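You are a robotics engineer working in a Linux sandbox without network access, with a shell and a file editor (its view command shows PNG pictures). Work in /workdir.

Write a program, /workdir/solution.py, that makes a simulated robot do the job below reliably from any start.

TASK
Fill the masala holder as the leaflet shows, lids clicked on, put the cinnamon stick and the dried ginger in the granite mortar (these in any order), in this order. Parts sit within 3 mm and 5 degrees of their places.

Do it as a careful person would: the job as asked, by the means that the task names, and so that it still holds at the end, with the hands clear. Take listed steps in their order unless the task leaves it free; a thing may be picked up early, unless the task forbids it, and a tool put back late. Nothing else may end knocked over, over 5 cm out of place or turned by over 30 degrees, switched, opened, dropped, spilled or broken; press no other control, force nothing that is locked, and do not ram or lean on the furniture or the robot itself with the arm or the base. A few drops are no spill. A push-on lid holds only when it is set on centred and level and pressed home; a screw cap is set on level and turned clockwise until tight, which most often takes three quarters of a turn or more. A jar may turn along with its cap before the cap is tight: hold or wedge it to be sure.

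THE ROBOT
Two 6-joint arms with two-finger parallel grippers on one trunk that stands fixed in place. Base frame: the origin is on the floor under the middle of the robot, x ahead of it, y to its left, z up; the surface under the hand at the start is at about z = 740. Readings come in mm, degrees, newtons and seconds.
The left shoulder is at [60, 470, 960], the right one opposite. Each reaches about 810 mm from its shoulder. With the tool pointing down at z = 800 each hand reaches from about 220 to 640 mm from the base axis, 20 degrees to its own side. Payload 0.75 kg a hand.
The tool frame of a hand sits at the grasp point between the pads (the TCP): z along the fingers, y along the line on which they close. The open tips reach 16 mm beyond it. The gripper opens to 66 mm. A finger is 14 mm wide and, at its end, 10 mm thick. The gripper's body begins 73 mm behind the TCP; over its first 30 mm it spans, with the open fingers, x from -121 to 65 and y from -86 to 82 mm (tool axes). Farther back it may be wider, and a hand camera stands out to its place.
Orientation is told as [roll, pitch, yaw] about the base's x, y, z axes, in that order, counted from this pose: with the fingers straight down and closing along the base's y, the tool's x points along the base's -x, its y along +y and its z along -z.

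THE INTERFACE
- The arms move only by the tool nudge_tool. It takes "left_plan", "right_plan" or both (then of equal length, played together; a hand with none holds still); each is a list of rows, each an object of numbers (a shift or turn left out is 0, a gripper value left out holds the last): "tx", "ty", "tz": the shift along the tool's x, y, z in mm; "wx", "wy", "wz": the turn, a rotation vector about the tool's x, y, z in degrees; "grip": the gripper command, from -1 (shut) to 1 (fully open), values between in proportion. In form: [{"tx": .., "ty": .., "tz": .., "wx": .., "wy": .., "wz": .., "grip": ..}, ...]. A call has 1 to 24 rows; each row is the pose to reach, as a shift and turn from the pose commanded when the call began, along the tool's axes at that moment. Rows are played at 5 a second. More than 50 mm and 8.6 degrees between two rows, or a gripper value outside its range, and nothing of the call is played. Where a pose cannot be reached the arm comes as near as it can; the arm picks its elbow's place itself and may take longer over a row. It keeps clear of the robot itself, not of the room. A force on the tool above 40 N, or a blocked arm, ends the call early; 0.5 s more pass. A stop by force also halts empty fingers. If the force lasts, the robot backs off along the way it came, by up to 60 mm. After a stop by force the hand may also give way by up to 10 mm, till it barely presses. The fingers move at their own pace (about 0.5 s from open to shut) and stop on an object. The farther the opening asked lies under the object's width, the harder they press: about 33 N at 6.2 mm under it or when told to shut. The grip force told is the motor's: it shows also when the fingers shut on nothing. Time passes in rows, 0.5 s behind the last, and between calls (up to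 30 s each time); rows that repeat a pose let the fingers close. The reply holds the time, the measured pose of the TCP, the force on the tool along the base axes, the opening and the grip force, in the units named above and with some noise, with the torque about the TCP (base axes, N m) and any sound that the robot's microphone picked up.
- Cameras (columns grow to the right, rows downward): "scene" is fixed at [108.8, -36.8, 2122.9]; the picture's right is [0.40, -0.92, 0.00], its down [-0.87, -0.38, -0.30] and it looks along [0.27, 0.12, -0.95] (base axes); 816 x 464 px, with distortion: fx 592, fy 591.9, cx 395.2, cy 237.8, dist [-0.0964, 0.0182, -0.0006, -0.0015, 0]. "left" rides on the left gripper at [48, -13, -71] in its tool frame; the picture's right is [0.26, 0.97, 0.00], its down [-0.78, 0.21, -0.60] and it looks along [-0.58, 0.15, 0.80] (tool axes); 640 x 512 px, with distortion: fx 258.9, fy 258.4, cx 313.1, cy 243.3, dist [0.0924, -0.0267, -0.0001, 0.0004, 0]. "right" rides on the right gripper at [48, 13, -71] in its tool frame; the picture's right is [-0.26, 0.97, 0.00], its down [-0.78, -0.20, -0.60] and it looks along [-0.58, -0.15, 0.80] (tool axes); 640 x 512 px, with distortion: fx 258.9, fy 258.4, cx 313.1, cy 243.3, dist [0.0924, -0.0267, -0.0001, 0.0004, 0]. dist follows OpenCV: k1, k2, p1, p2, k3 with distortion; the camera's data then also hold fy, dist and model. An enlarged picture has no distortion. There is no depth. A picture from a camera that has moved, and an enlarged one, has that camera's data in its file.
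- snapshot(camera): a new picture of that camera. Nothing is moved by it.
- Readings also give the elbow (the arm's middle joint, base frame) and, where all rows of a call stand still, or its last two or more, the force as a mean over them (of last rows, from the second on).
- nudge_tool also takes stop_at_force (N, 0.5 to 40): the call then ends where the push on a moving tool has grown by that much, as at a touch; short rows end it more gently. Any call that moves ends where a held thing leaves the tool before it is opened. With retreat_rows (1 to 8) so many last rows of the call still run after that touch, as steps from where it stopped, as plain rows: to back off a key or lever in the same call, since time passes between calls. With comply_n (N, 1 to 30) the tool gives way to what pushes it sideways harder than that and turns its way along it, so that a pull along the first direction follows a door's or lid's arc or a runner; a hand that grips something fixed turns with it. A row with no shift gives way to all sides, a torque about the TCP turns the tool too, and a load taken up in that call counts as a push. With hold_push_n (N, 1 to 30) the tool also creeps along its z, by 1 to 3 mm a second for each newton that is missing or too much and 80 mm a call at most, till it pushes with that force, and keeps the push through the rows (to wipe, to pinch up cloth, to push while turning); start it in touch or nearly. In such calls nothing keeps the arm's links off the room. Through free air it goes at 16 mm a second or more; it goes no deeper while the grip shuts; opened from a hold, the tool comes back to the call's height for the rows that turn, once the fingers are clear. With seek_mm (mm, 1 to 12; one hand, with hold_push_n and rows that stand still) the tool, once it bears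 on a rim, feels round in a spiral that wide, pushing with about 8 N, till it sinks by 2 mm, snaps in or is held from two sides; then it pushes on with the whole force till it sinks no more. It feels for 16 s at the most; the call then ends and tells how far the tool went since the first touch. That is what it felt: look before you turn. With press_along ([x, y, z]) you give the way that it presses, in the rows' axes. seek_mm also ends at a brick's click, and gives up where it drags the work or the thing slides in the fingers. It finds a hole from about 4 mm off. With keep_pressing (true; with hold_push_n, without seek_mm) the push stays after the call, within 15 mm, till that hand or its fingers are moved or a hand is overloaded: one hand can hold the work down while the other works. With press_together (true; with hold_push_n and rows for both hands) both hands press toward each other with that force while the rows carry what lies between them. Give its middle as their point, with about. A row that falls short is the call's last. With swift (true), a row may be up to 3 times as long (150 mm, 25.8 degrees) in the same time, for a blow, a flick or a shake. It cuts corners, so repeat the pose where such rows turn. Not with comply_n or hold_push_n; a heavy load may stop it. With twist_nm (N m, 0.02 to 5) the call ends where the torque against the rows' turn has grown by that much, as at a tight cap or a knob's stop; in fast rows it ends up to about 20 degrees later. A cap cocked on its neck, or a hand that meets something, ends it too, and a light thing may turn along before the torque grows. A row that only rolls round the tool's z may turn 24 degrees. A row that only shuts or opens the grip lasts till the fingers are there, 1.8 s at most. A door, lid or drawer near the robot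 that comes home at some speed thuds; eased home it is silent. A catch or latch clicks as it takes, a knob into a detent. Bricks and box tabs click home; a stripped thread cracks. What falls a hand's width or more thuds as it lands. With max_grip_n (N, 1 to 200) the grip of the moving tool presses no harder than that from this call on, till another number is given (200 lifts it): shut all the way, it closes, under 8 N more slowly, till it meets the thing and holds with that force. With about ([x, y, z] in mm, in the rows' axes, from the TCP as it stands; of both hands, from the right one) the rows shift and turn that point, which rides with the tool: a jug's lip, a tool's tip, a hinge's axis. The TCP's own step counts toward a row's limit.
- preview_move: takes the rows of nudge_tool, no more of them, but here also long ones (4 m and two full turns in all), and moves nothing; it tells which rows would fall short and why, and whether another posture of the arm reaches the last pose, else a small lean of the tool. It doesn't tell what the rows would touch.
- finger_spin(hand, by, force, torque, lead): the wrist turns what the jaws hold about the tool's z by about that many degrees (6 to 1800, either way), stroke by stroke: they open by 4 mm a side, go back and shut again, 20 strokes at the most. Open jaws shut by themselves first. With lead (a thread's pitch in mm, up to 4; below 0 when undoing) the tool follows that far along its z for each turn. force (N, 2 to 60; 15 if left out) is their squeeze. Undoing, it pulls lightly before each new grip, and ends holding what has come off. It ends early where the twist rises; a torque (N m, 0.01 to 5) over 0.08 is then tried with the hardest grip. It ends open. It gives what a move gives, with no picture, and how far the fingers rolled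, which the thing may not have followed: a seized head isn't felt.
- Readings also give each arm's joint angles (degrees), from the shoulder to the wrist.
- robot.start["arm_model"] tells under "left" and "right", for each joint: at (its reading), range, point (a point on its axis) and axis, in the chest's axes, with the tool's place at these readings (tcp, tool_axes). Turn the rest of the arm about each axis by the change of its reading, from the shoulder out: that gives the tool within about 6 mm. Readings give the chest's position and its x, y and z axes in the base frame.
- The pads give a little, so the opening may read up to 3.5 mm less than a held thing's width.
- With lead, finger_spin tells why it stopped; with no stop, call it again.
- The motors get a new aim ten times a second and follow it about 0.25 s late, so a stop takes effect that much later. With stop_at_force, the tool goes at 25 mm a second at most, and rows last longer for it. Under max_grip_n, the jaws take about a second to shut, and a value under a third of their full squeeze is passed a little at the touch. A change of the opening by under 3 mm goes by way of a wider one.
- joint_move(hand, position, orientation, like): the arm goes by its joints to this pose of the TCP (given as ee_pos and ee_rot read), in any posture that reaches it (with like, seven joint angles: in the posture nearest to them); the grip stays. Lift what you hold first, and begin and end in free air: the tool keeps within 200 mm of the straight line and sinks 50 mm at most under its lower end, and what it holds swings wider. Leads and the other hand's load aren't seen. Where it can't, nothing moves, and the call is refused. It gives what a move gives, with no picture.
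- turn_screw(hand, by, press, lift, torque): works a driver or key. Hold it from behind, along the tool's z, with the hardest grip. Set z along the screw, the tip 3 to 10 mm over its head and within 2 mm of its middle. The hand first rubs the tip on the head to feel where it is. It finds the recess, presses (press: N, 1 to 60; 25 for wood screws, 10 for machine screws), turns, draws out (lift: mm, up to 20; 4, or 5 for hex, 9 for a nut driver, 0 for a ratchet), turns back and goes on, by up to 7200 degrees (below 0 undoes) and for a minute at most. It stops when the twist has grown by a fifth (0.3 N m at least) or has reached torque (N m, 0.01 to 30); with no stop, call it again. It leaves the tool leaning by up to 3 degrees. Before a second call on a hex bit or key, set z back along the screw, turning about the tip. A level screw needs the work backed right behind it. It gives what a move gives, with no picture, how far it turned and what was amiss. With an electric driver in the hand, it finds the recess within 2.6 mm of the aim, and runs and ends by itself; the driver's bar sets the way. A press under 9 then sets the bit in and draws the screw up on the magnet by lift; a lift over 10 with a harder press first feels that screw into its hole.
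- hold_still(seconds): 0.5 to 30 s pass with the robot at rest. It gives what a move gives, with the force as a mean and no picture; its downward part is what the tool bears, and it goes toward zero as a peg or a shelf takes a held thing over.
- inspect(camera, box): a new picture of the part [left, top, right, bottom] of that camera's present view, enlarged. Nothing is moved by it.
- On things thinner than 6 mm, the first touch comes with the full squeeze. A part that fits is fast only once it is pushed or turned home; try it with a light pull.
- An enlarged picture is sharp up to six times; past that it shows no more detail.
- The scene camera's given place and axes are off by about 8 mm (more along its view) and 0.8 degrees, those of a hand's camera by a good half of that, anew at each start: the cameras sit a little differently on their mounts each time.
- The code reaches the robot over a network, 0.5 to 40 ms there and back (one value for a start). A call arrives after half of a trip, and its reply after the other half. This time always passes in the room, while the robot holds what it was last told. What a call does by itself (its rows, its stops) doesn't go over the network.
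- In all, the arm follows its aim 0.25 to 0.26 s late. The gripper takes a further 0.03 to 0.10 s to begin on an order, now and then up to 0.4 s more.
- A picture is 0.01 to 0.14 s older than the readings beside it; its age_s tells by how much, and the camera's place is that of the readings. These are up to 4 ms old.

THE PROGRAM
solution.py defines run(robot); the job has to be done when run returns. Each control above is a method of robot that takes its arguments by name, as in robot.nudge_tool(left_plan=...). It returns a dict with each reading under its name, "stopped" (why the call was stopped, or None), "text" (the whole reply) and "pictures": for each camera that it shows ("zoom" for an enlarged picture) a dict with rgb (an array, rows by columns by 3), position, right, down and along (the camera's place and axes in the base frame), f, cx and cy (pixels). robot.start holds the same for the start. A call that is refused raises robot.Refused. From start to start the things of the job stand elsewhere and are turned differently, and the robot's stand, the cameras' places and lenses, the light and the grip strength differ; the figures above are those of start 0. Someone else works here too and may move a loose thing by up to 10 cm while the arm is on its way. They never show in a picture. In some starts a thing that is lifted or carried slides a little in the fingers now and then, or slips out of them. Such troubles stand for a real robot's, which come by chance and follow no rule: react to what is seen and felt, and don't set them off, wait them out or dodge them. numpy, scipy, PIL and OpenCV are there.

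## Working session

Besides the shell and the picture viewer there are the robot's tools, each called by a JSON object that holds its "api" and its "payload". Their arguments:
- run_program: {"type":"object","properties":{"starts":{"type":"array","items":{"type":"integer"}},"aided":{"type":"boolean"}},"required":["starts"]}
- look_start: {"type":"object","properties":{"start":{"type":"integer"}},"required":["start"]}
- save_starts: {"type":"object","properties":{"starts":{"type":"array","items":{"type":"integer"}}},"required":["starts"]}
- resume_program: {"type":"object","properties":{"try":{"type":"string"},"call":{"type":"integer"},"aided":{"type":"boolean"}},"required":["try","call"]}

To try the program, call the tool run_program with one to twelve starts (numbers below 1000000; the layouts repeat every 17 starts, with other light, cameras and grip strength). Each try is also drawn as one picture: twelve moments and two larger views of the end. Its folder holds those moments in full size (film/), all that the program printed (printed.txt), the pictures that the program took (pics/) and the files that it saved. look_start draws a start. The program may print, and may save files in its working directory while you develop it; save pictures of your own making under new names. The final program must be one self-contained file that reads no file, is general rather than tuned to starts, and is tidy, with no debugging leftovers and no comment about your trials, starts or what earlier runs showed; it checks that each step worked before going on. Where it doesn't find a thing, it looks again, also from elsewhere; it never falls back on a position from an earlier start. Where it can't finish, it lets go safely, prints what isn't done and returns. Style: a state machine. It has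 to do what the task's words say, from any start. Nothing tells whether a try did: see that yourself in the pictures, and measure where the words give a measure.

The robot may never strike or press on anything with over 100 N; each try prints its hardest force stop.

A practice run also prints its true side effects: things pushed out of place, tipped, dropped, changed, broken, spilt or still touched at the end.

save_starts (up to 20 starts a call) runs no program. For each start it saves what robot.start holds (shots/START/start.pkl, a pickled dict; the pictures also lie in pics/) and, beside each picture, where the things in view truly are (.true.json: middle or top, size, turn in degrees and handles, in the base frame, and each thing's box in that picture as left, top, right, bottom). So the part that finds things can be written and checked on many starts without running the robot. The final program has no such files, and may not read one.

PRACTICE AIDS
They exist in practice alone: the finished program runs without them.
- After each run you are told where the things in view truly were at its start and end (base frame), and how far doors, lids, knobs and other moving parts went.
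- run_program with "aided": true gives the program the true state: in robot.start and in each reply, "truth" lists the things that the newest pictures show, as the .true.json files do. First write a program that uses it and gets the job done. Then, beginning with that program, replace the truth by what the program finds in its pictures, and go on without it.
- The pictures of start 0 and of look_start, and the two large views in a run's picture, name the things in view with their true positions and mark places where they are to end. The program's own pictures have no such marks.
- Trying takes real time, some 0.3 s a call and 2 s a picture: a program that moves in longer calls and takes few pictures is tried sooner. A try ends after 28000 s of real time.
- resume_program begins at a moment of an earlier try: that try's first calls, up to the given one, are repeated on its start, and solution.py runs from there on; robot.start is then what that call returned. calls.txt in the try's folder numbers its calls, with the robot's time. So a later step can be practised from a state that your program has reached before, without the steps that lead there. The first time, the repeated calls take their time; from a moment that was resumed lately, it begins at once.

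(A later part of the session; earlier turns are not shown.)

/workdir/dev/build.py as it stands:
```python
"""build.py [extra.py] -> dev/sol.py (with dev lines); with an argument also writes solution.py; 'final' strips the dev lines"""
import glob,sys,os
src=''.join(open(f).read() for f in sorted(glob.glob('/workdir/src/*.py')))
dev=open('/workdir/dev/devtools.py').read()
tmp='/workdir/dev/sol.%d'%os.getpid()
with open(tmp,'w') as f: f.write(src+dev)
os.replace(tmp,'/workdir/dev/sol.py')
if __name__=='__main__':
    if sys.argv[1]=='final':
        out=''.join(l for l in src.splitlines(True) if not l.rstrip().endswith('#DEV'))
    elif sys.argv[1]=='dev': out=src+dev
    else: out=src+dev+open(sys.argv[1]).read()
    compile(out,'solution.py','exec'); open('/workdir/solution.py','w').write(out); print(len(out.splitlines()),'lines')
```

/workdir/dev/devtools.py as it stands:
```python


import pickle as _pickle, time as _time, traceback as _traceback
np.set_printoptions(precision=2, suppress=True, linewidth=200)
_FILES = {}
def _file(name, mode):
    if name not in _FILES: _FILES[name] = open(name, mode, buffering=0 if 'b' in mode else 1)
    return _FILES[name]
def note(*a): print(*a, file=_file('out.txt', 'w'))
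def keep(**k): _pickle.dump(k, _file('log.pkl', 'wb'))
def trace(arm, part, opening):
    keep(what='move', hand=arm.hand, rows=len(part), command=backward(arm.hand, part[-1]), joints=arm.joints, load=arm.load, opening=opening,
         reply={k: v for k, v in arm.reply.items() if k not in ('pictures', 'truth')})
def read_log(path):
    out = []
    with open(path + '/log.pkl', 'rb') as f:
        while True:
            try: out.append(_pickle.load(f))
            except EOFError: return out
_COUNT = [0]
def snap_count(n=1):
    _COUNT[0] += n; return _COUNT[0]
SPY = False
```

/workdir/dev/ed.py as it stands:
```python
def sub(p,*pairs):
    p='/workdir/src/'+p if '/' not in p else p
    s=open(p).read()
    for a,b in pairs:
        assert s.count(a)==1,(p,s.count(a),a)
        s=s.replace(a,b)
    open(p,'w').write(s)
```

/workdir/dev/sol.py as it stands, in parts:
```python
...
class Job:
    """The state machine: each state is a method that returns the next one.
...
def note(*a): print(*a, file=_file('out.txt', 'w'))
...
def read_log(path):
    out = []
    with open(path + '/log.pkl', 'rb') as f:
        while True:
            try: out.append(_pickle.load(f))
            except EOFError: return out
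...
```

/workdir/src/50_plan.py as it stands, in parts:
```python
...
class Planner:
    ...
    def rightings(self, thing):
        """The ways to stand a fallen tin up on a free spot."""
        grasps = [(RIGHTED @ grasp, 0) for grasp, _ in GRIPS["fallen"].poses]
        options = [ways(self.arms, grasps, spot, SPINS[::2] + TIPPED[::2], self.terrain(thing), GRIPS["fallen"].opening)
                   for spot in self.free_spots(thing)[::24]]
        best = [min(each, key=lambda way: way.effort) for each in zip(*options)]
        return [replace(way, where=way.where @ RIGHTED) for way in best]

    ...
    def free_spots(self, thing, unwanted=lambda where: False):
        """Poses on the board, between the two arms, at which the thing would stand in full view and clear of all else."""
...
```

```bash
cd /workdir && grep -h -B4 "left the tool" runs/*/out.txt | grep -E "STOP|carry|SETBACK|width" | sed -E 's/\| (left|right)_ee_rot.*//' | cut -c1-150; for r in 016_start3 019_start58 021_start44 021_start45 027_start23 027_start43; do grep -h "left the tool" runs/$r/calls.txt | cut -c1-250; done; ./py - <<'EOF'
import build; from sol import *
for r in '016_start3 019_start58 021_start44 021_start45 027_start23 027_start43'.split():
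    try: L=[e for e in read_log('runs/'+r) if e['what']=='move']
    except Exception as x: print(r,x); continue
    for i,e in enumerate(L):
        if e['reply']['stopped'] and 'left the tool' in e['reply']['stopped']:
            j=max(k for k in range(i) if L[k]['opening']==0); h=e['hand']
            print(r,'dt %.1f'%(e['reply']['time_s']-L[j]['reply']['time_s']),'moved',np.subtract(e['reply'][h+'_ee_pos'],L[j]['reply'][h+'_ee_pos']),'load',e['load'],'rows',e['rows'],'calls',i-j)
EOF
grep -h "wider" runs/02[157]*/out.txt | wc -l; grep -h "in hand" runs/02[157]*/out.txt | awk '{gsub(/[][]/," "); if ($3*$3+$5*$5>16 || $7*$7>25) print}' | cut -c1-110
```

```text
    width 42.9 26.8
 194.6 carry
    STOP time_s: 198.1 | left_ee_pos: [445.3, 334.2, 802.1] 
SETBACK Stopped('stopped in row 15 (left hand): the held thing left the tool; the commanded pose is now the measured one')
    width 10.5 25.0
 645.0 carry
    STOP time_s: 646.4 | left_ee_pos: [401.3, -2.7, 868.9] 
SETBACK Stopped('stopped in row 5 (left hand): the held thing left the tool; the commanded pose is now the measured one') 
    width 13.3 30.3
 613.8 carry
    STOP time_s: 616.0 | left_ee_pos: [58.0, 148.6, 1095.7] 
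SETBACK Stopped('stopped in row 9 (right hand): the held thing left the tool; the commanded pose is now the measured one') 
    width 43.2 33.3
 489.5 carry
    STOP time_s: 492.4 | left_ee_pos: [432.2, 259.9, 838.8] 
SETBACK Stopped('stopped in row 10 (left hand): the held thing left the tool; the commanded pose is now the measured one') 
    width 43.0 28.5
 179.0 carry
    STOP time_s: 181.2 | left_ee_pos: [58.9, 147.5, 1096.6] 
SETBACK Stopped('stopped in row 8 (right hand): the held thing left the tool; the commanded pose is now the measured one') 
    width 43.0 21.9
 142.0 carry
    STOP time_s: 144.7 | left_ee_pos: [290.5, 218.1, 823.6] 
SETBACK Stopped('stopped in row 9 (left hand): the held thing left the tool; the commanded pose is now the measured one') 
016_start3 dt 3.5 moved [ 91.8 -50.6  23.5] load 0.06 rows 24 calls 1
019_start58 dt 1.4 moved [ 5.9 -7.  52.8] load 0.5 rows 24 calls 1
021_start44 dt 2.2 moved [ 1.9  4.1 53.5] load 0.5 rows 14 calls 1
021_start45 dt 2.9 moved [ 9.8 -8.9 56.1] load 0.06 rows 24 calls 1
027_start23 dt 2.2 moved [ 4.5  1.7 53.6] load 0.06 rows 23 calls 1
027_start43 dt 2.7 moved [ 10.9 -11.1  49.7] load 0.06 rows 24 calls 1
24
    in hand  -3.39 -0.02 -6.26 -0.13  0.56 -0.01  support 0.82 136 width 42.7
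    in hand   -9.72  -2.41 -16.86  -1.98   9.8    0.27  support 0.87 132 width 11.4
    in hand   3.94  0.16  1.06  1.29 -5.81  0.24  support 0.72 106 width 42.6
    in hand   6.13 -1.46 -1.33 -1.32 -6.94 -0.38  support 0.71 78 width 12.5
    in hand  -4.04 -0.09 -0.92  0.3   4.09 -0.32  support 0.85 79 width 24.8
    in hand  -0.21  0.29 -6.38  0.34 -0.05  0.08  support 0.81 137 width 43.0
    in hand   -2.21  -0.4  -21.89  -0.94   1.18  -0.2   support 0.79 127 width 42.6
    in hand   2.61 -1.59 -3.61 -1.67 -4.   -0.29  support 0.88 107 width 12.4
    in hand   5.37 -0.28  3.2  -0.13 -0.6  -0.04  support 0.71 109 width 42.2
    in hand   3.96 -0.3   4.5  -0.89  3.61 -0.29  support 0.83 92 width 42.6
    in hand  -1.26 -0.28 -3.81  0.34 -0.95  0.02  support 0.98 76 width 50.4
    in hand    7.86  -5.04  -5.48  -5.07 -10.66  -1.36  support 0.95 152 width 13.2
    in hand  -4.14 -0.04 -1.9   0.02  1.48 -0.48  support 0.84 89 width 25.5
    in hand  -1.35 -0.23 -8.98 -0.58  0.87 -0.18  support 0.72 55 width 50.3
    in hand    7.84   4.11  -5.66   3.68 -10.47   1.11  support 0.81 127 width 13.1
```

```bash
cd /workdir && cat > /tmp/e5.py <<'EOF'
from ed import sub
sub('50_plan.py',
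('''                   for spot in self.free_spots(thing)[::24]]''','''                   for spot in self.free_spots(replace(thing, fallen=False))[::2]]'''))
EOF
./py /tmp/e5.py; cat > dev/x_drop.py <<'EOF'


class Dropper:
    def __init__(self, robot): self.robot, self.row = robot, None
    def __getattr__(self, name): return getattr(self.robot, name)
    def nudge_tool(self, **k):
        if self.row is None: return self.robot.nudge_tool(**k)
        key = [x for x in k if x.endswith('_plan')][0]; hand = key[:-5]; rows = k[key]
        row, self.row = min(self.row, len(rows) - 1), None
        rows = rows[:row + 3]; rows[row]['grip'] = min((self.width + 7) / 33 - 1, 1)
        r = self.robot.nudge_tool(**{key: rows})
        r = self.robot.joint_move(hand=hand, position=list(np.add(r[hand + '_ee_pos'], (0, 0, 3))), orientation=list(r[hand + '_ee_rot']), like=list(r[hand + '_joint angles']))
        r['stopped'] = 'INJECTED drop in row %d' % row
        return r


def run(robot):
    rng = np.random.default_rng(int(abs(robot.start['left_ee_pos'][0]) * 10))
    robot = Dropper(robot)
    job = Job(robot)
    plain, dropped = job.carry, collections.Counter()
    def carry():
        name = job.held.name
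        if job.tries == 0 and job.move.end is not job.move.start and dropped[name] < 1 + (name == 'lid') and rng.random() < 0.4:
            dropped[name] += 1
            robot.row, robot.width = int(rng.integers(5, 11) if rng.random() < 0.5 else rng.integers(8, 22)), job.move.arm.opening
            note('    DROP', name, robot.row)
        return plain()
    job.carry = carry
    job.run()
EOF
python dev/build.py dev/x_drop.py
```

```text
2420 lines
```

{"api": "run_program", "payload": {"starts": [22,24,31,32,33,37,38,52]}}

```text
start 22: the program ran to its end; ended at 765 s after 508 calls; force stops 1, the hardest at 43 N; side effects: none; picture: runs/028_start22/film.png
truly, at the start (base frame, mm): teak masala holder middle [497.0, 68.0, 756.0], turned -90.0 degrees; clove tin middle [572.0, 501.0, 770.0], turned 171.0 degrees; cardamom tin middle [335.0, 298.0, 772.0], turned 130.0 degrees; pepper tin middle [625.0, 296.0, 772.0], turned -132.0 degrees; tea leaf tin middle [344.0, 214.0, 772.0], turned 3.0 degrees; granite mortar middle [452.0, -177.0, 773.0], turned 90.0 degrees; granite pestle middle [570.0, -212.0, 760.0], turned -90.0 degrees; wooden scoop middle [406.0, -286.0, 755.0], turned -118.0 degrees; steel tin lid middle [721.0, 365.0, 747.0], turned -57.0 degrees; steel tin lid middle [612.0, 405.0, 753.0], turned 117.0 degrees; steel tin lid middle [507.0, 507.0, 751.0], turned -178.0 degrees; steel tin lid middle [376.0, 449.0, 753.0], turned -95.0 degrees; cinnamon stick middle [341.0, -161.0, 754.0], turned -45.0 degrees; dried ginger middle [328.0, -60.0, 754.0], turned 140.0 degrees; cream work board middle [482.0, 68.0, 745.0], turned -90.0 degrees
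truly, at the end (base frame, mm): teak masala holder middle [568.0, 87.0, 756.0], turned -90.0 degrees; clove tin middle [634.0, 207.0, 780.0], turned 51.0 degrees; cardamom tin middle [634.0, 127.0, 780.0], turned 153.0 degrees; pepper tin middle [662.0, 313.0, 768.0], turned -4.0 degrees; tea leaf tin middle [633.0, -34.0, 780.0], turned -3.0 degrees; granite mortar middle [452.0, -177.0, 773.0], turned 90.0 degrees; granite pestle middle [570.0, -212.0, 760.0], turned -90.0 degrees; wooden scoop middle [406.0, -286.0, 755.0], turned -118.0 degrees; steel tin lid middle [721.0, 365.0, 747.0], turned -57.0 degrees; steel tin lid middle [612.0, 405.0, 753.0], turned 117.0 degrees; steel tin lid middle [507.0, 507.0, 751.0], turned -178.0 degrees; steel tin lid middle [376.0, 449.0, 753.0], turned -95.0 degrees; cinnamon stick middle [341.0, -161.0, 754.0], turned -45.0 degrees; dried ginger middle [328.0, -60.0, 754.0], turned 140.0 degrees
Setback: INJECTED drop in row 6
Setback: INJECTED drop in row 12
Setback: INJECTED drop in row 10
Setback: stopped in row 6 (left hand): the force on the tool passed its limit at 43 N (the readings are from after the stop); the commanded pose is now the measured one
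Setback: INJECTED drop in row 5
Setback: no way is seen to get the pepper tin in its well
Setback: no way is seen to get the pepper tin in its well
Setback: no way is seen to get the pepper tin in its well
Setback: no way is seen to get the pepper tin in its well
Setback: no way is seen to get the pepper tin in its well
Setback: no way is seen to get the pepper tin in its well
Setback: no way is seen to get the pepper tin in its well
Setback: no way is seen to get the pepper tin in its well
Not done: pepper tin in its well
Not done: lid on the clove tin
Not done: lid on the cardamom tin
Not done: lid on the pepper tin
Not done: lid on the tea tin
Not done: mortar in its recess
Not done: pestle in its slot
Not done: scoop in its slot
Not done: cinnamon in the mortar
Not done: ginger in the mortar

start 24: the program ran to its end; ended at 2201 s after 1137 calls; force stops 7, the hardest at 43 N; side effects: none; picture: runs/028_start24/film.png
truly, at the start (base frame, mm): teak masala holder middle [485.0, -75.0, 756.0], turned -90.0 degrees; clove tin middle [638.0, 48.0, 772.0], turned 157.0 degrees; cardamom tin middle [350.0, 146.0, 772.0], turned -95.0 degrees; pepper tin middle [358.0, 324.0, 772.0], turned 14.0 degrees; tea leaf tin middle [698.0, -172.0, 766.0], turned 91.0 degrees; granite mortar middle [465.0, -342.0, 773.0], turned -178.0 degrees; granite pestle middle [557.0, -355.0, 760.0], turned -90.0 degrees; wooden scoop middle [327.0, -284.0, 755.0], turned -51.0 degrees; steel tin lid middle [479.0, 326.0, 753.0], turned 48.0 degrees; steel tin lid middle [427.0, 240.0, 753.0], turned -73.0 degrees; steel tin lid middle [655.0, 330.0, 752.0], turned 31.0 degrees; steel tin lid middle [719.0, 174.0, 747.0], turned -46.0 degrees; cinnamon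 stick middle [321.0, -86.0, 754.0], turned -85.0 degrees; dried ginger middle [318.0, -140.0, 754.0], turned 150.0 degrees; cream work board middle [470.0, -75.0, 745.0], turned -90.0 degrees
truly, at the end (base frame, mm): teak masala holder middle [528.0, -36.0, 756.0], turned -102.0 degrees; clove tin middle [619.0, 67.0, 780.0], turned 111.0 degrees; cardamom tin middle [602.0, -10.0, 780.0], turned -131.0 degrees; pepper tin middle [583.0, -89.0, 780.0], turned -39.0 degrees; tea leaf tin middle [566.0, -166.0, 780.0], turned -64.0 degrees; granite mortar middle [502.0, 58.0, 781.0], turned 161.0 degrees; granite pestle middle [489.0, -103.0, 768.0], turned -102.0 degrees; wooden scoop middle [438.0, -96.0, 763.0], turned -102.0 degrees; steel tin lid middle [619.0, 67.0, 803.0], turned 75.0 degrees; steel tin lid middle [583.0, -89.0, 803.0], turned -118.0 degrees; steel tin lid middle [602.0, -10.0, 803.0], turned -28.0 degrees; steel tin lid middle [566.0, -166.0, 803.0], turned -129.0 degrees; cinnamon stick middle [401.0, -18.0, 754.0], turned -66.0 degrees; dried ginger middle [500.0, 48.0, 780.0], turned -34.0 degrees
Setback: INJECTED drop in row 9
Setback: INJECTED drop in row 16
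Setback: INJECTED drop in row 8
Setback: the lid is no longer in sight
Setback: INJECTED drop in row 6
Setback: INJECTED drop in row 5
Setback: INJECTED drop in row 21
Setback: INJECTED drop in row 13
Setback: INJECTED drop in row 13
Setback: stopped in row 9 (left hand): the force on the tool passed its limit at 43 N (the readings are from after the stop); the commanded pose is now the measured one
Setback: stopped in row 8 (left hand): the force on the tool passed its limit at 40 N (the readings are from after the stop); the commanded pose is now the measured one
Setback: stopped in row 9 (left hand): the force on the tool passed its limit at 40 N (the readings are from after the stop); the commanded pose is now the measured one
Setback: stopped in row 10 (left hand): the force on the tool passed its limit at 40 N (the readings are from after the stop); the commanded pose is now the measured one
Setback: stopped in row 9 (left hand): the force on the tool passed its limit at 40 N (the readings are from after the stop); the commanded pose is now the measured one
Setback: stopped in row 9 (left hand): the force on the tool passed its limit at 40 N (the readings are from after the stop); the commanded pose is now the measured one
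Setback: stopped in row 8 (left hand): the force on the tool passed its limit at 40 N (the readings are from after the stop); the commanded pose is now the measured one
Setback: the holder is not where it was
Not done: cinnamon in the mortar

start 31: the program ran to its end; ended at 1204 s after 923 calls; force stops 0; side effects: none; picture: runs/028_start31/film.png
truly, at the start (base frame, mm): teak masala holder middle [533.0, -159.0, 756.0], turned -88.0 degrees; clove tin middle [566.0, 112.0, 772.0], turned -17.0 degrees; cardamom tin middle [442.0, 79.0, 772.0], turned -46.0 degrees; pepper tin middle [356.0, 202.0, 772.0], turned 15.0 degrees; tea leaf tin middle [395.0, 275.0, 772.0], turned -159.0 degrees; granite mortar middle [481.0, -453.0, 773.0], turned 169.0 degrees; granite pestle middle [567.0, -401.0, 760.0], turned -91.0 degrees; wooden scoop middle [353.0, -443.0, 755.0], turned -150.0 degrees; steel tin lid middle [327.0, 34.0, 753.0], turned -92.0 degrees; steel tin lid middle [485.0, 315.0, 751.0], turned 19.0 degrees; steel tin lid middle [599.0, 188.0, 753.0], turned -123.0 degrees; steel tin lid middle [597.0, 296.0, 753.0], turned 51.0 degrees; cinnamon stick middle [315.0, -43.0, 754.0], turned 63.0 degrees; dried ginger middle [333.0, -273.0, 754.0], turned 56.0 degrees; cream work board middle [485.0, -119.0, 745.0], turned -91.0 degrees
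truly, at the end (base frame, mm): teak masala holder middle [483.0, -143.0, 756.0], turned -88.0 degrees; clove tin middle [545.0, -19.0, 780.0], turned -6.0 degrees; cardamom tin middle [548.0, -99.0, 780.0], turned -64.0 degrees; pepper tin middle [550.0, -180.0, 780.0], turned 4.0 degrees; tea leaf tin middle [553.0, -260.0, 780.0], turned 97.0 degrees; granite mortar middle [434.0, -59.0, 781.0], turned -167.0 degrees; granite pestle middle [462.0, -218.0, 768.0], turned -88.0 degrees; wooden scoop middle [411.0, -220.0, 763.0], turned -88.0 degrees; steel tin lid middle [545.0, -19.0, 803.0], turned -91.0 degrees; steel tin lid middle [548.0, -99.0, 803.0], turned -29.0 degrees; steel tin lid middle [553.0, -260.0, 803.0], turned 155.0 degrees; steel tin lid middle [550.0, -180.0, 803.0], turned -28.0 degrees; cinnamon stick middle [434.0, -58.0, 779.0], turned 47.0 degrees; dried ginger middle [433.0, -59.0, 795.0], turned 25.0 degrees
Setback: INJECTED drop in row 16
Setback: INJECTED drop in row 18
Setback: INJECTED drop in row 19
Setback: stopped in row 9 (right hand): the held thing left the tool; the commanded pose is now the measured one
Setback: INJECTED drop in row 9
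Setback: INJECTED drop in row 18
Setback: no way is seen to get the cinnamon in the mortar
Setback: no way is seen to get the cinnamon in the mortar
Setback: no way is seen to get the cinnamon in the mortar
Setback: no way is seen to get the cinnamon in the mortar
Setback: no way is seen to get the cinnamon in the mortar
Setback: no way is seen to get the cinnamon in the mortar
Setback: no way is seen to get the cinnamon in the mortar
Setback: no way is seen to get the cinnamon in the mortar
Not done: cinnamon in the mortar

start 32: the program ran to its end; ended at 877 s after 643 calls; force stops 0; side effects: mt pestle on the floor; picture: runs/028_start32/film.png
truly, at the start (base frame, mm): teak masala holder middle [447.0, -32.0, 756.0], turned -90.0 degrees; clove tin middle [280.0, 130.0, 772.0], turned -56.0 degrees; cardamom tin middle [594.0, 93.0, 772.0], turned -94.0 degrees; pepper tin middle [414.0, 396.0, 771.0], turned 88.0 degrees; tea leaf tin middle [507.0, 401.0, 770.0], turned 101.0 degrees; granite mortar middle [410.0, -395.0, 773.0], turned 38.0 degrees; granite pestle middle [520.0, -312.0, 760.0], turned -90.0 degrees; wooden scoop middle [318.0, -243.0, 755.0], turned 175.0 degrees; steel tin lid middle [653.0, 184.0, 747.0], turned -114.0 degrees; steel tin lid middle [496.0, 318.0, 753.0], turned -87.0 degrees; steel tin lid middle [304.0, 353.0, 753.0], turned -100.0 degrees; steel tin lid middle [588.0, 301.0, 753.0], turned -87.0 degrees; cinnamon stick middle [601.0, -43.0, 754.0], turned 11.0 degrees; dried ginger middle [299.0, -182.0, 754.0], turned -126.0 degrees; cream work board middle [432.0, -32.0, 745.0], turned -90.0 degrees
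truly, at the end (base frame, mm): teak masala holder middle [447.0, -32.0, 756.0], turned -90.0 degrees; clove tin middle [513.0, 88.0, 780.0], turned -91.0 degrees; cardamom tin middle [513.0, 9.0, 780.0], turned -104.0 degrees; pepper tin middle [514.0, -72.0, 780.0], turned 19.0 degrees; tea leaf tin middle [512.0, -152.0, 780.0], turned 46.0 degrees; granite mortar middle [400.0, 53.0, 781.0], turned -22.0 degrees; granite pestle middle [425.0, -1191.0, 15.0], turned -64.0 degrees; wooden scoop middle [318.0, -243.0, 755.0], turned 175.0 degrees; steel tin lid middle [514.0, -72.0, 803.0], turned -137.0 degrees; steel tin lid middle [513.0, 88.0, 803.0], turned -129.0 degrees; steel tin lid middle [512.0, -152.0, 803.0], turned -100.0 degrees; steel tin lid middle [513.0, 9.0, 803.0], turned -136.0 degrees; cinnamon stick middle [279.0, -25.0, 754.0], turned 120.0 degrees; dried ginger middle [299.0, -182.0, 754.0], turned -126.0 degrees
Setback: the pepper tin is not where it was
Setback: INJECTED drop in row 9
Setback: INJECTED drop in row 7
Setback: INJECTED drop in row 10
Setback: INJECTED drop in row 15
Setback: no way is seen to get the pestle in its slot
Setback: no way is seen to get the pestle in its slot
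Setback: no way is seen to get the pestle in its slot
Setback: no way is seen to get the pestle in its slot
Setback: no way is seen to get the pestle in its slot
Setback: no way is seen to get the pestle in its slot
Setback: no way is seen to get the pestle in its slot
Not done: pestle in its slot
Not done: scoop in its slot
Not done: cinnamon in the mortar
Not done: ginger in the mortar

start 33: the program ran to its end; ended at 1073 s after 770 calls; force stops 0; side effects: none; picture: runs/028_start33/film.png
truly, at the start (base frame, mm): teak masala holder middle [447.0, 68.0, 756.0], turned -90.0 degrees; clove tin middle [359.0, 501.0, 770.0], turned -83.0 degrees; cardamom tin middle [408.0, 381.0, 772.0], turned -63.0 degrees; pepper tin middle [262.0, 453.0, 772.0], turned -104.0 degrees; tea leaf tin middle [263.0, 244.0, 772.0], turned -52.0 degrees; granite mortar middle [402.0, -177.0, 773.0], turned 90.0 degrees; granite pestle middle [520.0, -212.0, 760.0], turned -90.0 degrees; wooden scoop middle [601.0, -99.0, 755.0], turned 77.0 degrees; steel tin lid middle [430.0, 458.0, 753.0], turned 0.0 degrees; steel tin lid middle [674.0, 168.0, 747.0], turned 1.0 degrees; steel tin lid middle [602.0, 268.0, 753.0], turned -156.0 degrees; steel tin lid middle [570.0, 461.0, 753.0], turned -83.0 degrees; cinnamon stick middle [586.0, 155.0, 754.0], turned -90.0 degrees; dried ginger middle [282.0, 133.0, 754.0], turned 6.0 degrees; cream work board middle [432.0, 68.0, 745.0], turned -90.0 degrees
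truly, at the end (base frame, mm): teak masala holder middle [453.0, 64.0, 756.0], turned -90.0 degrees; clove tin middle [519.0, 182.0, 780.0], turned -126.0 degrees; cardamom tin middle [519.0, 103.0, 780.0], turned -137.0 degrees; pepper tin middle [517.0, 24.0, 780.0], turned -13.0 degrees; tea leaf tin middle [519.0, -57.0, 780.0], turned 38.0 degrees; granite mortar middle [408.0, 148.0, 781.0], turned 122.0 degrees; granite pestle middle [430.0, -10.0, 768.0], turned -90.0 degrees; wooden scoop middle [378.0, -8.0, 763.0], turned -90.0 degrees; steel tin lid middle [519.0, 103.0, 803.0], turned -38.0 degrees; steel tin lid middle [519.0, 182.0, 803.0], turned -37.0 degrees; steel tin lid middle [519.0, -57.0, 803.0], turned -145.0 degrees; steel tin lid middle [517.0, 24.0, 803.0], turned -127.0 degrees; cinnamon stick middle [401.0, 136.0, 783.0], turned -31.0 degrees; dried ginger middle [409.0, 152.0, 779.0], turned -26.0 degrees
Setback: INJECTED drop in row 20
Setback: INJECTED drop in row 10
Setback: INJECTED drop in row 9
Setback: INJECTED drop in row 8
Setback: INJECTED drop in row 5

start 37: the program ran to its end; ended at 1638 s after 1435 calls; force stops 1, the hardest at 42 N; side effects: none; picture: runs/028_start37/film.png
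truly, at the start (base frame, mm): teak masala holder middle [497.0, 18.0, 756.0], turned -90.0 degrees; clove tin middle [371.0, 235.0, 772.0], turned 60.0 degrees; cardamom tin middle [333.0, 70.0, 772.0], turned 66.0 degrees; pepper tin middle [360.0, 386.0, 772.0], turned -15.0 degrees; tea leaf tin middle [355.0, 155.0, 772.0], turned -95.0 degrees; granite mortar middle [477.0, -334.0, 773.0], turned -130.0 degrees; granite pestle middle [570.0, -262.0, 760.0], turned -90.0 degrees; wooden scoop middle [328.0, -285.0, 755.0], turned -68.0 degrees; steel tin lid middle [724.0, 267.0, 747.0], turned -129.0 degrees; steel tin lid middle [519.0, 447.0, 752.0], turned -17.0 degrees; steel tin lid middle [682.0, 92.0, 751.0], turned 22.0 degrees; steel tin lid middle [562.0, 257.0, 753.0], turned 125.0 degrees; cinnamon stick middle [382.0, 312.0, 754.0], turned -164.0 degrees; dried ginger middle [306.0, 272.0, 754.0], turned -140.0 degrees; cream work board middle [482.0, 18.0, 745.0], turned -90.0 degrees
truly, at the end (base frame, mm): teak masala holder middle [495.0, 27.0, 756.0], turned -90.0 degrees; clove tin middle [562.0, 148.0, 780.0], turned 45.0 degrees; cardamom tin middle [560.0, 67.0, 780.0], turned 68.0 degrees; pepper tin middle [561.0, -13.0, 780.0], turned 55.0 degrees; tea leaf tin middle [562.0, -93.0, 780.0], turned 63.0 degrees; granite mortar middle [477.0, -334.0, 773.0], turned -130.0 degrees; granite pestle middle [570.0, -262.0, 760.0], turned -90.0 degrees; wooden scoop middle [328.0, -285.0, 755.0], turned -68.0 degrees; steel tin lid middle [724.0, 267.0, 747.0], turned -129.0 degrees; steel tin lid middle [629.0, 58.0, 753.0], turned -89.0 degrees; steel tin lid middle [461.0, 253.0, 753.0], turned -30.0 degrees; steel tin lid middle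 [561.0, -13.0, 803.0], turned 154.0 degrees; cinnamon stick middle [382.0, 312.0, 754.0], turned -164.0 degrees; dried ginger middle [306.0, 272.0, 754.0], turned -140.0 degrees
Setback: INJECTED drop in row 14
Setback: INJECTED drop in row 5
Setback: INJECTED drop in row 9
Setback: the lid does not go in
Setback: the lid does not go in
Setback: the lid does not go in
Setback: INJECTED drop in row 17
Setback: the lid does not go in
Setback: the lid does not go in
Setback: stopped in row 1 (left hand): the force on the tool passed its limit at 42 N (the readings are from after the stop); the commanded pose is now the measured one
Not done: lid on the clove tin
Not done: lid on the cardamom tin
Not done: lid on the tea tin
Not done: mortar in its recess
Not done: pestle in its slot
Not done: scoop in its slot
Not done: cinnamon in the mortar
Not done: ginger in the mortar

start 38: the program ran to its end; ended at 997 s after 673 calls; force stops 0; side effects: none; picture: runs/028_start38/film.png
truly, at the start (base frame, mm): teak masala holder middle [461.0, 61.0, 756.0], turned -87.0 degrees; clove tin middle [349.0, 466.0, 772.0], turned 38.0 degrees; cardamom tin middle [347.0, 332.0, 772.0], turned 25.0 degrees; pepper tin middle [308.0, 203.0, 772.0], turned 162.0 degrees; tea leaf tin middle [553.0, 353.0, 772.0], turned 49.0 degrees; granite mortar middle [388.0, -180.0, 773.0], turned -88.0 degrees; granite pestle middle [546.0, -215.0, 760.0], turned -87.0 degrees; wooden scoop middle [325.0, -278.0, 755.0], turned -149.0 degrees; steel tin lid middle [546.0, 522.0, 747.0], turned -4.0 degrees; steel tin lid middle [633.0, 184.0, 752.0], turned -58.0 degrees; steel tin lid middle [428.0, 469.0, 753.0], turned -84.0 degrees; steel tin lid middle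 [627.0, 273.0, 752.0], turned -30.0 degrees; cinnamon stick middle [466.0, -141.0, 754.0], turned 138.0 degrees; dried ginger middle [283.0, -38.0, 754.0], turned 45.0 degrees; cream work board middle [446.0, 61.0, 745.0], turned -87.0 degrees
truly, at the end (base frame, mm): teak masala holder middle [458.0, 60.0, 756.0], turned -88.0 degrees; clove tin middle [521.0, 182.0, 780.0], turned -11.0 degrees; cardamom tin middle [523.0, 102.0, 780.0], turned 2.0 degrees; pepper tin middle [527.0, 23.0, 780.0], turned 105.0 degrees; tea leaf tin middle [530.0, -58.0, 780.0], turned 21.0 degrees; granite mortar middle [410.0, 144.0, 781.0], turned -175.0 degrees; granite pestle middle [440.0, -16.0, 768.0], turned -88.0 degrees; wooden scoop middle [389.0, -17.0, 763.0], turned -85.0 degrees; steel tin lid middle [530.0, -58.0, 803.0], turned -166.0 degrees; steel tin lid middle [521.0, 182.0, 803.0], turned -36.0 degrees; steel tin lid middle [523.0, 102.0, 803.0], turned -112.0 degrees; steel tin lid middle [527.0, 23.0, 803.0], turned -46.0 degrees; cinnamon stick middle [401.0, 140.0, 790.0], turned 172.0 degrees; dried ginger middle [410.0, 145.0, 779.0], turned -42.0 degrees
Setback: INJECTED drop in row 10
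Setback: INJECTED drop in row 10
Setback: INJECTED drop in row 18
Setback: INJECTED drop in row 11
Setback: INJECTED drop in row 20

start 52: the program ran to its end; ended at 1305 s after 913 calls; force stops 1, the hardest at 40 N; side effects: none; picture: runs/028_start52/film.png
truly, at the start (base frame, mm): teak masala holder middle [497.0, -32.0, 756.0], turned -90.0 degrees; clove tin middle [356.0, 126.0, 772.0], turned 179.0 degrees; cardamom tin middle [346.0, 354.0, 772.0], turned -101.0 degrees; pepper tin middle [449.0, 235.0, 772.0], turned -141.0 degrees; tea leaf tin middle [645.0, 370.0, 772.0], turned -52.0 degrees; granite mortar middle [458.0, -310.0, 773.0], turned -16.0 degrees; granite pestle middle [570.0, -312.0, 760.0], turned -90.0 degrees; wooden scoop middle [325.0, -292.0, 755.0], turned 118.0 degrees; steel tin lid middle [539.0, 358.0, 753.0], turned 80.0 degrees; steel tin lid middle [721.0, 291.0, 747.0], turned -3.0 degrees; steel tin lid middle [685.0, 120.0, 751.0], turned -29.0 degrees; steel tin lid middle [455.0, 375.0, 753.0], turned -97.0 degrees; cinnamon stick middle [309.0, 268.0, 754.0], turned -96.0 degrees; dried ginger middle [322.0, -185.0, 754.0], turned -2.0 degrees; cream work board middle [482.0, -32.0, 745.0], turned -90.0 degrees
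truly, at the end (base frame, mm): teak masala holder middle [495.0, -31.0, 756.0], turned -90.0 degrees; clove tin middle [560.0, 89.0, 780.0], turned 161.0 degrees; cardamom tin middle [560.0, 8.0, 780.0], turned -24.0 degrees; pepper tin middle [560.0, -72.0, 780.0], turned 117.0 degrees; tea leaf tin middle [562.0, -151.0, 780.0], turned -123.0 degrees; granite mortar middle [449.0, 52.0, 781.0], turned 36.0 degrees; granite pestle middle [473.0, -107.0, 768.0], turned -90.0 degrees; wooden scoop middle [422.0, -109.0, 763.0], turned -90.0 degrees; steel tin lid middle [560.0, 89.0, 803.0], turned 60.0 degrees; steel tin lid middle [562.0, -151.0, 803.0], turned -66.0 degrees; steel tin lid middle [560.0, 8.0, 803.0], turned -73.0 degrees; steel tin lid middle [560.0, -72.0, 803.0], turned -115.0 degrees; cinnamon stick middle [449.0, 53.0, 779.0], turned -65.0 degrees; dried ginger middle [449.0, 52.0, 795.0], turned -69.0 degrees
Setback: INJECTED drop in row 10
Setback: INJECTED drop in row 8
Setback: stopped in row 3 (left hand): the force on the tool passed its limit at 40 N (the readings are from after the stop); the commanded pose is now the measured one
Setback: INJECTED drop in row 10
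Setback: INJECTED drop in row 5
Setback: INJECTED drop in row 7
Setback: INJECTED drop in row 10
```

```bash
cd /workdir; sed -n '1,200p' runs/028_start22/out.txt | cut -c1-260 | awk '/DROP|SETBACK|holder \[.*mor|tilt|STOP|pulled|down|at \[|width|found|left p|right p/' | cut -c1-230 | tail -62
```

```text
    in hand [ 1.6   0.59 -0.72  1.    1.59  0.16] support 0.45 77 width 49.9
 359.7 set_down
    down [16.08 -2.91 25.26] [-0.1, -0.3, 16.9]
    104 holder [559.49  86.59] -90.1 mor(444,-177,746/0) clo(563,497,744/11) car(326,298,746/0) pep!(652,301,746/0) lid(498,507,745/7) lid(602,405,746/0) lid(711,365,740/0) lid(367,449,746/0) pes(562,-217,746/0) sco(398,-286,746/0
    cardamom left to cardamom tin in its well tilt 24 effort 3.8 
    found [-0.43 -1.51 -0.73] lean 0.2 (0.0) yaw -0.0 support 0.83 0.79 139
    found [ 0.19 -0.04  0.84] lean 0.4 (0.2) yaw -0.0 support 0.83 0.81 140
    at [ 0.02  0.61 -0.14] dz 0.1 q2 22.3 q5 42.9
    width 42.8 24.6
    DROP cardamom 10
    STOP time_s: 398.6 | left_ee_pos: [416.6, 264.1, 830.1] | left_ee_rot: [0.7, -22.4, -105.1] | left_wrist_force: [-0.3, -0.5, 0.3] | left_moment: [-0.05, -0.07, 0.05] | left_gripper_width: 49.9 | left_finger_force: 0.1 | left_j
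SETBACK Stopped('INJECTED drop in row 10') 
    in hand [-0.42 -1.43  0.02 -0.06  0.56 -0.01] support 0.18 30 width 49.9
 404.3 set_down
    STOP time_s: 406.7 | left_ee_pos: [340.4, 291.8, 803.8] | left_ee_rot: [3.2, -22.7, -123.3] | left_wrist_force: [1.4, -0.5, 5.8] | left_moment: [-0.09, -0.16, 0.01] | left_gripper_width: 48.2 | left_finger_force: 0.6 | left_jo
SETBACK Stopped('stopped in row 6 (left hand): the force on the tool passed its limit at 43 N (the readings are from after the stop); the commanded pose is now the measured one') 
 407.7 put_down
    117 holder [559.49  86.59] -90.1 mor(444,-177,746/0) clo(563,497,744/11) car(374,255,746/0) pep!(652,301,746/0) lid(498,507,745/6) lid(602,405,746/0) lid(711,365,740/0) lid(367,449,746/0) pes(562,-217,746/0) sco(398,-286,746/0
    cardamom left to cardamom tin in its well tilt 30 effort 4.1 
    found [-0.6  -0.83  0.45] lean 0.5 (0.0) yaw -0.0 support 0.77 0.74 130
    found [-0.39 -0.27  0.16] lean 0.6 (0.5) yaw 0.0 support 0.78 0.74 131
    at [ 0.46  0.24 -0.17] dz -0.1 q2 31.5 q5 52.8
    width 42.9 25.0
    in hand [0.26 0.14 1.1  0.13 0.54 0.02] support 0.80 133 width 42.9
    down [-0.1 -0.3  0.2] 0.3 [-4.1, 1.4, 3.1] []
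    131 holder [559.29  86.69] -90.1 mor(444,-177,746/0) clo(563,497,744/11) pep!(652,301,746/0) lid(498,507,745/6) lid(602,405,746/0) lid(711,365,740/0) lid(367,449,746/0) pes(562,-217,746/0) sco(398,-286,746/0) cin(334,-162,746/
    clove left to clove tin in its well tilt 16 effort 1.5 
    found [-1.89 -2.19 -3.04] lean 12.2 (11.3) yaw -0.0 support 0.82 0.77 138
    found [ 0.96 -0.06  0.48] lean 12.4 (12.2) yaw -0.0 support 0.84 0.77 142
    at [0.58 0.28 0.71] dz -0.9 q2 37.6 q5 34.5
    width 43.3 25.3
    DROP clove 5
    STOP time_s: 493.2 | left_ee_pos: [574.3, 497.0, 855.9] | left_ee_rot: [-12.0, -14.1, 15.3] | left_wrist_force: [-0.1, 0.5, 0.6] | left_moment: [-0.01, -0.07, 0.0] | left_gripper_width: 50.1 | left_finger_force: 0.0 | left_joi
SETBACK Stopped('INJECTED drop in row 5') 
    in hand [ 0.55 -0.02 -1.36  0.29  0.38  0.02] support 0.15 25 width 50.1
 498.1 set_down
    down [ 0.21  0.29 -0.16] [0.7, 0.8, 2.0]
    144 holder [559.29  86.69] -90.1 mor(444,-177,746/0) pep!(652,301,746/0) lid(498,507,745/7) lid(603,405,746/0) lid(711,365,740/0) lid(367,449,746/0) pes(562,-217,746/0) sco(398,-286,746/0) cin(334,-162,746/0) gin(320,-61,746/0
    clove left to None tilt -20 effort 7.1 
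    found [ 3.22 -0.03 -1.37] lean 0.0 (0.0) yaw -1.4 support 0.75 0.66 111
    found [ 0.51 -0.53 -0.5 ] lean 0.0 (0.0) yaw 0.1 support 0.73 0.70 106
    at [-0.77 -0.21  2.09] dz -2.2 q2 59.6 q5 76.5
    width 42.8 24.6
    in hand [ 2.76 -0.16 -5.34  0.3  -7.16 -1.09] support 0.87 108 width 42.6
    in hand [-2.96  0.21 -3.57 -0.09  4.46  0.05] support 0.80 112 width 42.6
 576.2 set_down
    down [ 0.74 -0.03 -0.49] [3.3, -1.9, 6.6]
    167 holder [559.29  86.69] -90.1 mor(444,-177,746/0) pep!(652,301,746/0) clo!(323,269,746/0) lid(498,507,745/7) lid(602,405,746/0) lid(711,365,740/0) lid(367,449,746/0) pes(562,-217,746/0) sco(398,-286,746/0) cin(334,-162,746/
    clove left to None tilt -30 effort 4.1 
    found [ 0.03  0.35 -0.31] lean 0.0 (0.0) yaw 0.1 support 0.76 0.70 110
    found [ 0.02 -1.09 -1.08] lean 0.1 (0.0) yaw 0.6 support 0.75 0.73 109
    at [-0.24  0.35  2.83] dz -2.6 q2 38.7 q5 72.8
    width 42.8 24.4
    in hand [-0.45 -0.34  3.06  0.01  0.16 -0.05] support 0.84 114 width 42.8
 619.1 set_down
    down [ 1.97 -1.62  2.32] [-3.4, 5.9, 13.3]
    180 holder [559.29  86.69] -90.1 mor(444,-177,746/0) clo(321,141,746/0) pep!(652,301,746/0) lid(498,507,745/7) lid(602,405,746/0) lid(711,365,740/0) lid(367,449,746/0) pes(562,-217,746/0) sco(398,-286,746/0) cin(334,-162,746/0
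    clove left to clove tin in its well tilt 16 effort 1.9 
    found [-0.32 -0.09  1.27] lean 0.4 (0.0) yaw 0.0 support 0.76 0.74 127
    found [0.06 0.11 0.24] lean 0.5 (0.4) yaw 0.0 support 0.77 0.75 130
    at [0.06 0.4  0.72] dz -0.7 q2 25.9 q5 26.0
    width 43.3 24.6
```

```bash
cd /workdir && cat dev/sh.py dev/o.sh; awk '/DROP cinn/{f=1} f' runs/028_start24/out.txt | cut -c1-200 | head -70
```

```text
"""sh.py run ncols scale call.. : overlay of what the program believed"""
import sys
from rs import *
d='runs/'+sys.argv[1]; S={e['call']:e for e in sights(d)}
ims=[]
for c in sys.argv[4:]:
    c=int(c)
    if c in S:
        s=mk(S[c]); im=canvas(s,2,1.2)
        if s.held: dots(im,s,outliner(s.held.kind.shape,s.picture,s.solids(s.held)[-1:])(s.tool@s.held.pose),(255,0,0))
        for t in s.things: dots(im,s,outliner(t.kind.shape,s.picture,s.solids(t))(t.pose),(0,255,0))
    else:
        im=cv2.imread(glob.glob(f'{d}/pics/{c:03d}_*.png')[0])[:,:,::-1]; im=cv2.resize(im,(1280,int(1280*im.shape[0]/im.shape[1])))
    text(im,str(c)); k=float(sys.argv[3])/2
    ims.append(cv2.resize(im[:800],None,fx=k,fy=k,interpolation=cv2.INTER_AREA))
save('/tmp/m.png',grid(ims,int(sys.argv[2])))
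#!/bin/bash
# o.sh run t0 t1 [width]
awk -v a=${2:-0} -v b=${3:-99999} '/^ *[0-9]+\.[0-9] [a-z_]+$/ {t=$1; if ($2=="approach"||$2=="recover"||$2=="search"||$2=="draw_holder"||$2=="press_from_above") if (t>=a&&t<=b) print; next} t>=a&&t<=b {print}' runs/$1/out.txt | cut -c1-${4:-170} | sed 's/  */ /g'
    DROP cinnamon 13
    STOP time_s: 1186.1 | left_ee_pos: [430.2, 7.6, 856.7] | left_ee_rot: [0.1, -15.4, -52.9] | left_wrist_force: [-1.8, 2.8, -0.2] | left_moment: [-0.05, -0.1, 0.04] | left_gripper_width: 20.1 | left
SETBACK Stopped('INJECTED drop in row 13') 
1186.1 recover
1189.0 carry
1192.6 aim
    in hand [ 0.07 -0.6  -0.56  0.02 -0.32  0.18] support 0.09 4 width 20.1
1192.6 set_down
    down [-0.28  0.42 -0.18] [-1.4, 4.5, 6.8]
1194.9 release
1198.8 survey
    330 holder [469.72 -80.32] -91.2 cin(380,-38,767/2) gin(336,-117,746/1)
1204.0 choose
    ginger right to None tilt 42 effort 23.2 
1204.0 approach
    found [ 0.09  0.11 -0.48] lean 1.3 (1.3) yaw -0.5 support 0.53 0.21 31
1241.2 grasp
    found [-0.73  0.99 -0.49] lean 1.3 (1.3) yaw 0.0 support 0.63 0.46 35
    at [-0.24 -1.16  0.71] dz -0.4 q2 58.5 q5 90.3
    width 14.6 32.5
1246.7 carry
1269.1 aim
    in hand [ 0.7   0.18  0.58 -0.04  1.49 -0.16] support 0.81 25 width 14.5
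1269.1 set_down
    down [1.37 0.76 0.  ] [-1.0, -1.6, 0.6]
1271.6 release
1276.0 survey
    341 holder [469.72 -80.32] -91.2 cin(380,-38,767/2) gin(303,-64,746/0)
1282.9 choose
    ginger left to ginger in the mortar tilt 8 effort 3.9 
1282.9 approach
    found [-0.02  1.05  0.39] lean 0.0 (0.0) yaw -1.2 support 0.58 0.47 30
1294.2 grasp
    found [-0.53  0.61  0.14] lean 0.0 (0.0) yaw 0.3 support 0.55 0.35 29
    at [ 0.28 -0.52  0.27] dz -0.3 q2 56.1 q5 58.9
    width 14.1 33.5
1299.7 carry
1304.2 aim
    in hand [ 0.84 -0.54  0.11  0.02  0.57  0.16] support 0.56 15 width 14.1
    holder [ 0.15 -0.16  0.46  0.05  0.01  0.02] support 0.92 98
1304.2 set_down
    down [ 0.22 -0.47 -1.12] [1.7, -1.9, 1.0]
1306.6 release
1311.0 check
1311.0 survey
      shows ginger in the mortar 654
    352 holder [469.72 -80.32] -91.2 cin(380,-38,767/3)
1315.5 choose
    cinnamon right to cinnamon in the mortar tilt 50 effort 30.7 SLACKSLACKSLACKSLACKSLACKSLACK
1315.5 approach
    found [-0.73  2.52 -2.1 ] lean 0.7 (2.5) yaw -1.2 support 0.87 0.85 55
1352.4 choose
    cinnamon left to None tilt 54 effort 35.1 SLACKSLACKSLACKSLACKSLACKSLACK
1352.4 approach
    found [ 3.08 -3.75 -0.02] lean 0.5 (0.7) yaw 0.3 support 0.78 0.68 49
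1397.9 grasp
    found [-0.24 -0.    0.01] lean 1.0 (0.5) yaw -0.5 support 0.69 0.65 44
    STOP time_s: 1407.7 | left_ee_pos: [382.8, -37.0, 810.4] | left_ee_rot: [14.0, -56.5, -82.9] | left_wrist_force: [-0.8, 2.6, 3.3] | left_moment: [0.02, -0.14, 0.0] | left_gripper_width: 32.2 | lef
SETBACK Stopped('stopped in row 9 (left hand): the force on the tool passed its limit at 43 N (the readings are from after the stop); the commanded pose is now the measured one') 
1407.7 recover
1412.4 survey
      shows ginger in the mortar 641
    363 holder [469.91 -80.13] -91.2 cin(380,-37,767/2)
1420.5 choose
    cinnamon right to cinnamon in the mortar tilt 50 effort 30.6 SLACKSLACKSLACKSLACKSLACKSLACK
1420.5 approach
    found [-1.33  3.62 -2.35] lean 0.2 (2.1) yaw -0.9 support 0.85 0.83 54
1457.5 choose
    cinnamon left to cinnamon in the mortar tilt 54 effort 45.6 SLACKSLACKSLACKSLACKSLACKSLACK
1457.5 approach
```

```bash
cd /workdir && awk '/DROP lid/{f=1} f' runs/028_start37/out.txt | grep -v "feel\|STOP\|^ *[0-9.]* \(choose\|approach\|grasp\|carry\|aim\|survey\|release\)$" | cut -c1-210 | sed 's/  */ /g; s/mor(.*746.0) \(lid\)/\1/; s/pes(.*//' | head -75
```

```text
 DROP lid 9
SETBACK Stopped('INJECTED drop in row 9') 
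 599.8 recover
 in hand [ 1.07 -0.28 0.98 0.22 0.63 0.02] support 0.11 8 width 57.1
 604.4 set_down
 down [ 0.09 1.08 -0.14] [0.6, 0.0, 1.8]
 157 holder [497.77 30.08] -90.1 lid(722,278,740/0) lid(519,514,740/0) 
 lid left to lid on the cardamom tin tilt 24 effort 3.4 
 found [-2.78 1.96 2.53] lean 0.1 (0.0) yaw -0.0 support 1.00 1.00 78
 found [ 0.23 -0.4 -1.28] lean 0.2 (0.1) yaw -0.0 support 1.00 1.00 78
 at [-0.57 0.18 -0.43] dz 0.6 q2 34.5 q5 32.9
 width 50.3 33.1
 in hand [ 1.12 -0.54 -0.37 -0.56 -0.21 -0.07] support 0.71 55 width 50.3
 holder [-0.11 -0.73 -0.1 -0.07 0.06 0.08] support 0.99 211
 tin [-0.83 -0.04 -0.43] support 0.80 101
 644.0 insert
 trimmed [-0.1 -0. 11.4] 0.2 [1.0, 0.0, 1.4] []
 entered [ 1.7 -1.8 11.1] 0.6 [0.8, 0.5, 5.8] []
 caught [ 3.7 -3.5 9.4] 1.5 [-1.0, 0.1, 11.4] []
 in hand [ 0.56 -0.17 1.66 -1.22 -3.06 -0.22] support 0.71 55 width 49.9
 holder [-0.24 -0.99 0.01 -0.06 0.11 0.06] support 0.97 208
 tin [ 0.41 0.77 -0.61] support 0.70 92
 682.6 insert
 trimmed [ 0.8 -0.3 12.8] 0.5 [-1.4, 0.1, 0.0] []
 entered [ 2.8 -2.1 10.8] 0.9 [0.4, 0.3, 6.4] []
 in hand [ 0.61 -0.53 0.8 -1.48 -3.97 -0.33] support 0.77 59 width 49.9
 holder [-3.46 -1.77 0.82 -0.03 -0.03 0.36] support 0.99 198
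 tin [-0.48 -0.33 -0.23] support 0.79 102
 723.3 insert
 trimmed [-0.1 -0.3 14.4] 0.5 [-1.4, 1.4, 0.2] []
 entered [ 1.7 -2.5 10.1] 0.9 [0.1, -1.1, 8.9] []
SETBACK Setback('the lid does not go in') 
 757.5 recover
 in hand [ 0.8 0.56 1.5 0.65 -4.6 -0.15] support 0.92 71 width 50.1
 768.0 set_down
 down [ 1.27 -0.81 1.61] [-2.9, -0.4, 1.6]
 171 holder [496.27 34.2 ] -89.8 lid(722,278,740/0) lid(518,515,740/0) 
 lid left to lid on the cardamom tin tilt 24 effort 3.5 
 found [-1.36 1.04 2.6 ] lean 0.1 (0.0) yaw 0.0 support 1.00 1.00 78
 found [ 0.11 -0.97 -0.92] lean 0.2 (0.1) yaw -0.0 support 1.00 1.00 78
 at [ 0.43 1.09 -0.05] dz -0.1 q2 34.7 q5 33.1
 width 49.9 33.3
 in hand [ 1.26 -0.5 -1.06 -0.2 -0.23 -0.02] support 0.68 52 width 49.9
 holder [ 0.32 -0.37 0.03 -0.34 0.05 0.16] support 0.98 158
 tin [-0.36 0.04 -0.42] support 0.73 96
 809.4 insert
 trimmed [ 0.1 0.4 11.1] 0.7 [-5.6, 5.7, 0.9] []
 entered [ 2.7 -1.8 10.5] 0.8 [-0.6, -0.9, 10.8] []
 in hand [ 0.73 -0.03 0.61 -0.41 -2.66 -0.07] support 0.69 53 width 49.9
 holder [ 0.6 -0.07 1.54 -0.27 -0.02 0.11] support 0.98 163
 tin [-0.44 0.6 -0.47] support 0.75 98
 848.0 insert
 trimmed [ 0.2 -0.2 11.8] 0.8 [0.9, -0.7, 1.0] []
 entered [ 1.7 -1.5 9. ] 0.5 [-0.8, 0.0, 6.1] []
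 in hand [ 0.76 -0.12 0.33 -0.74 -3.12 -0.13] support 0.76 59 width 49.8
 holder [ 0.34 -0.22 0.02 -0.31 0.09 0.15] support 0.97 173
 tin [-0.05 0.23 -0.32] support 0.79 103
 885.1 insert
 trimmed [-0.1 0.4 10.6] 1.1 [-1.8, 0.1, 2.1] []
 entered [ 2.5 -1.4 10.3] 0.5 [0.8, -1.3, 13.5] []
SETBACK Setback('the lid does not go in') 
 919.7 recover
 in hand [-0.8 0.3 1.64 0.54 -2.68 0.01] support 0.91 71 width 50.0
 931.0 set_down
 down [ 1.6 -0.98 -0.72] [-2.8, -0.7, 1.1]
 185 holder [496.2 34.42] -89.8 lid(722,278,740/0) lid(520,513,740/0) 
 lid left to lid on the cardamom tin tilt 24 effort 3.9 
 found [-2.11 2.44 2.81] lean 0.1 (0.0) yaw -0.0 support 1.00 1.00 78
 found [ 1.55 0.27 -0.84] lean 0.0 (0.1) yaw -0.0 support 1.00 1.00 78
 at [-0.08 1.2 0.49] dz -0.4 q2 35.2 q5 33.6
 width 50.0 32.9
 in hand [ 0.08 -0.52 -0.65 0.69 0.57 0.08] support 0.85 63 width 50.0
 holder [ 0.23 -0.48 -0.26 -0.08 0.04 0.1 ] support 0.97 212
 tin [-0.09 0.78 -0.6 ] support 0.75 100
 975.0 insert
```

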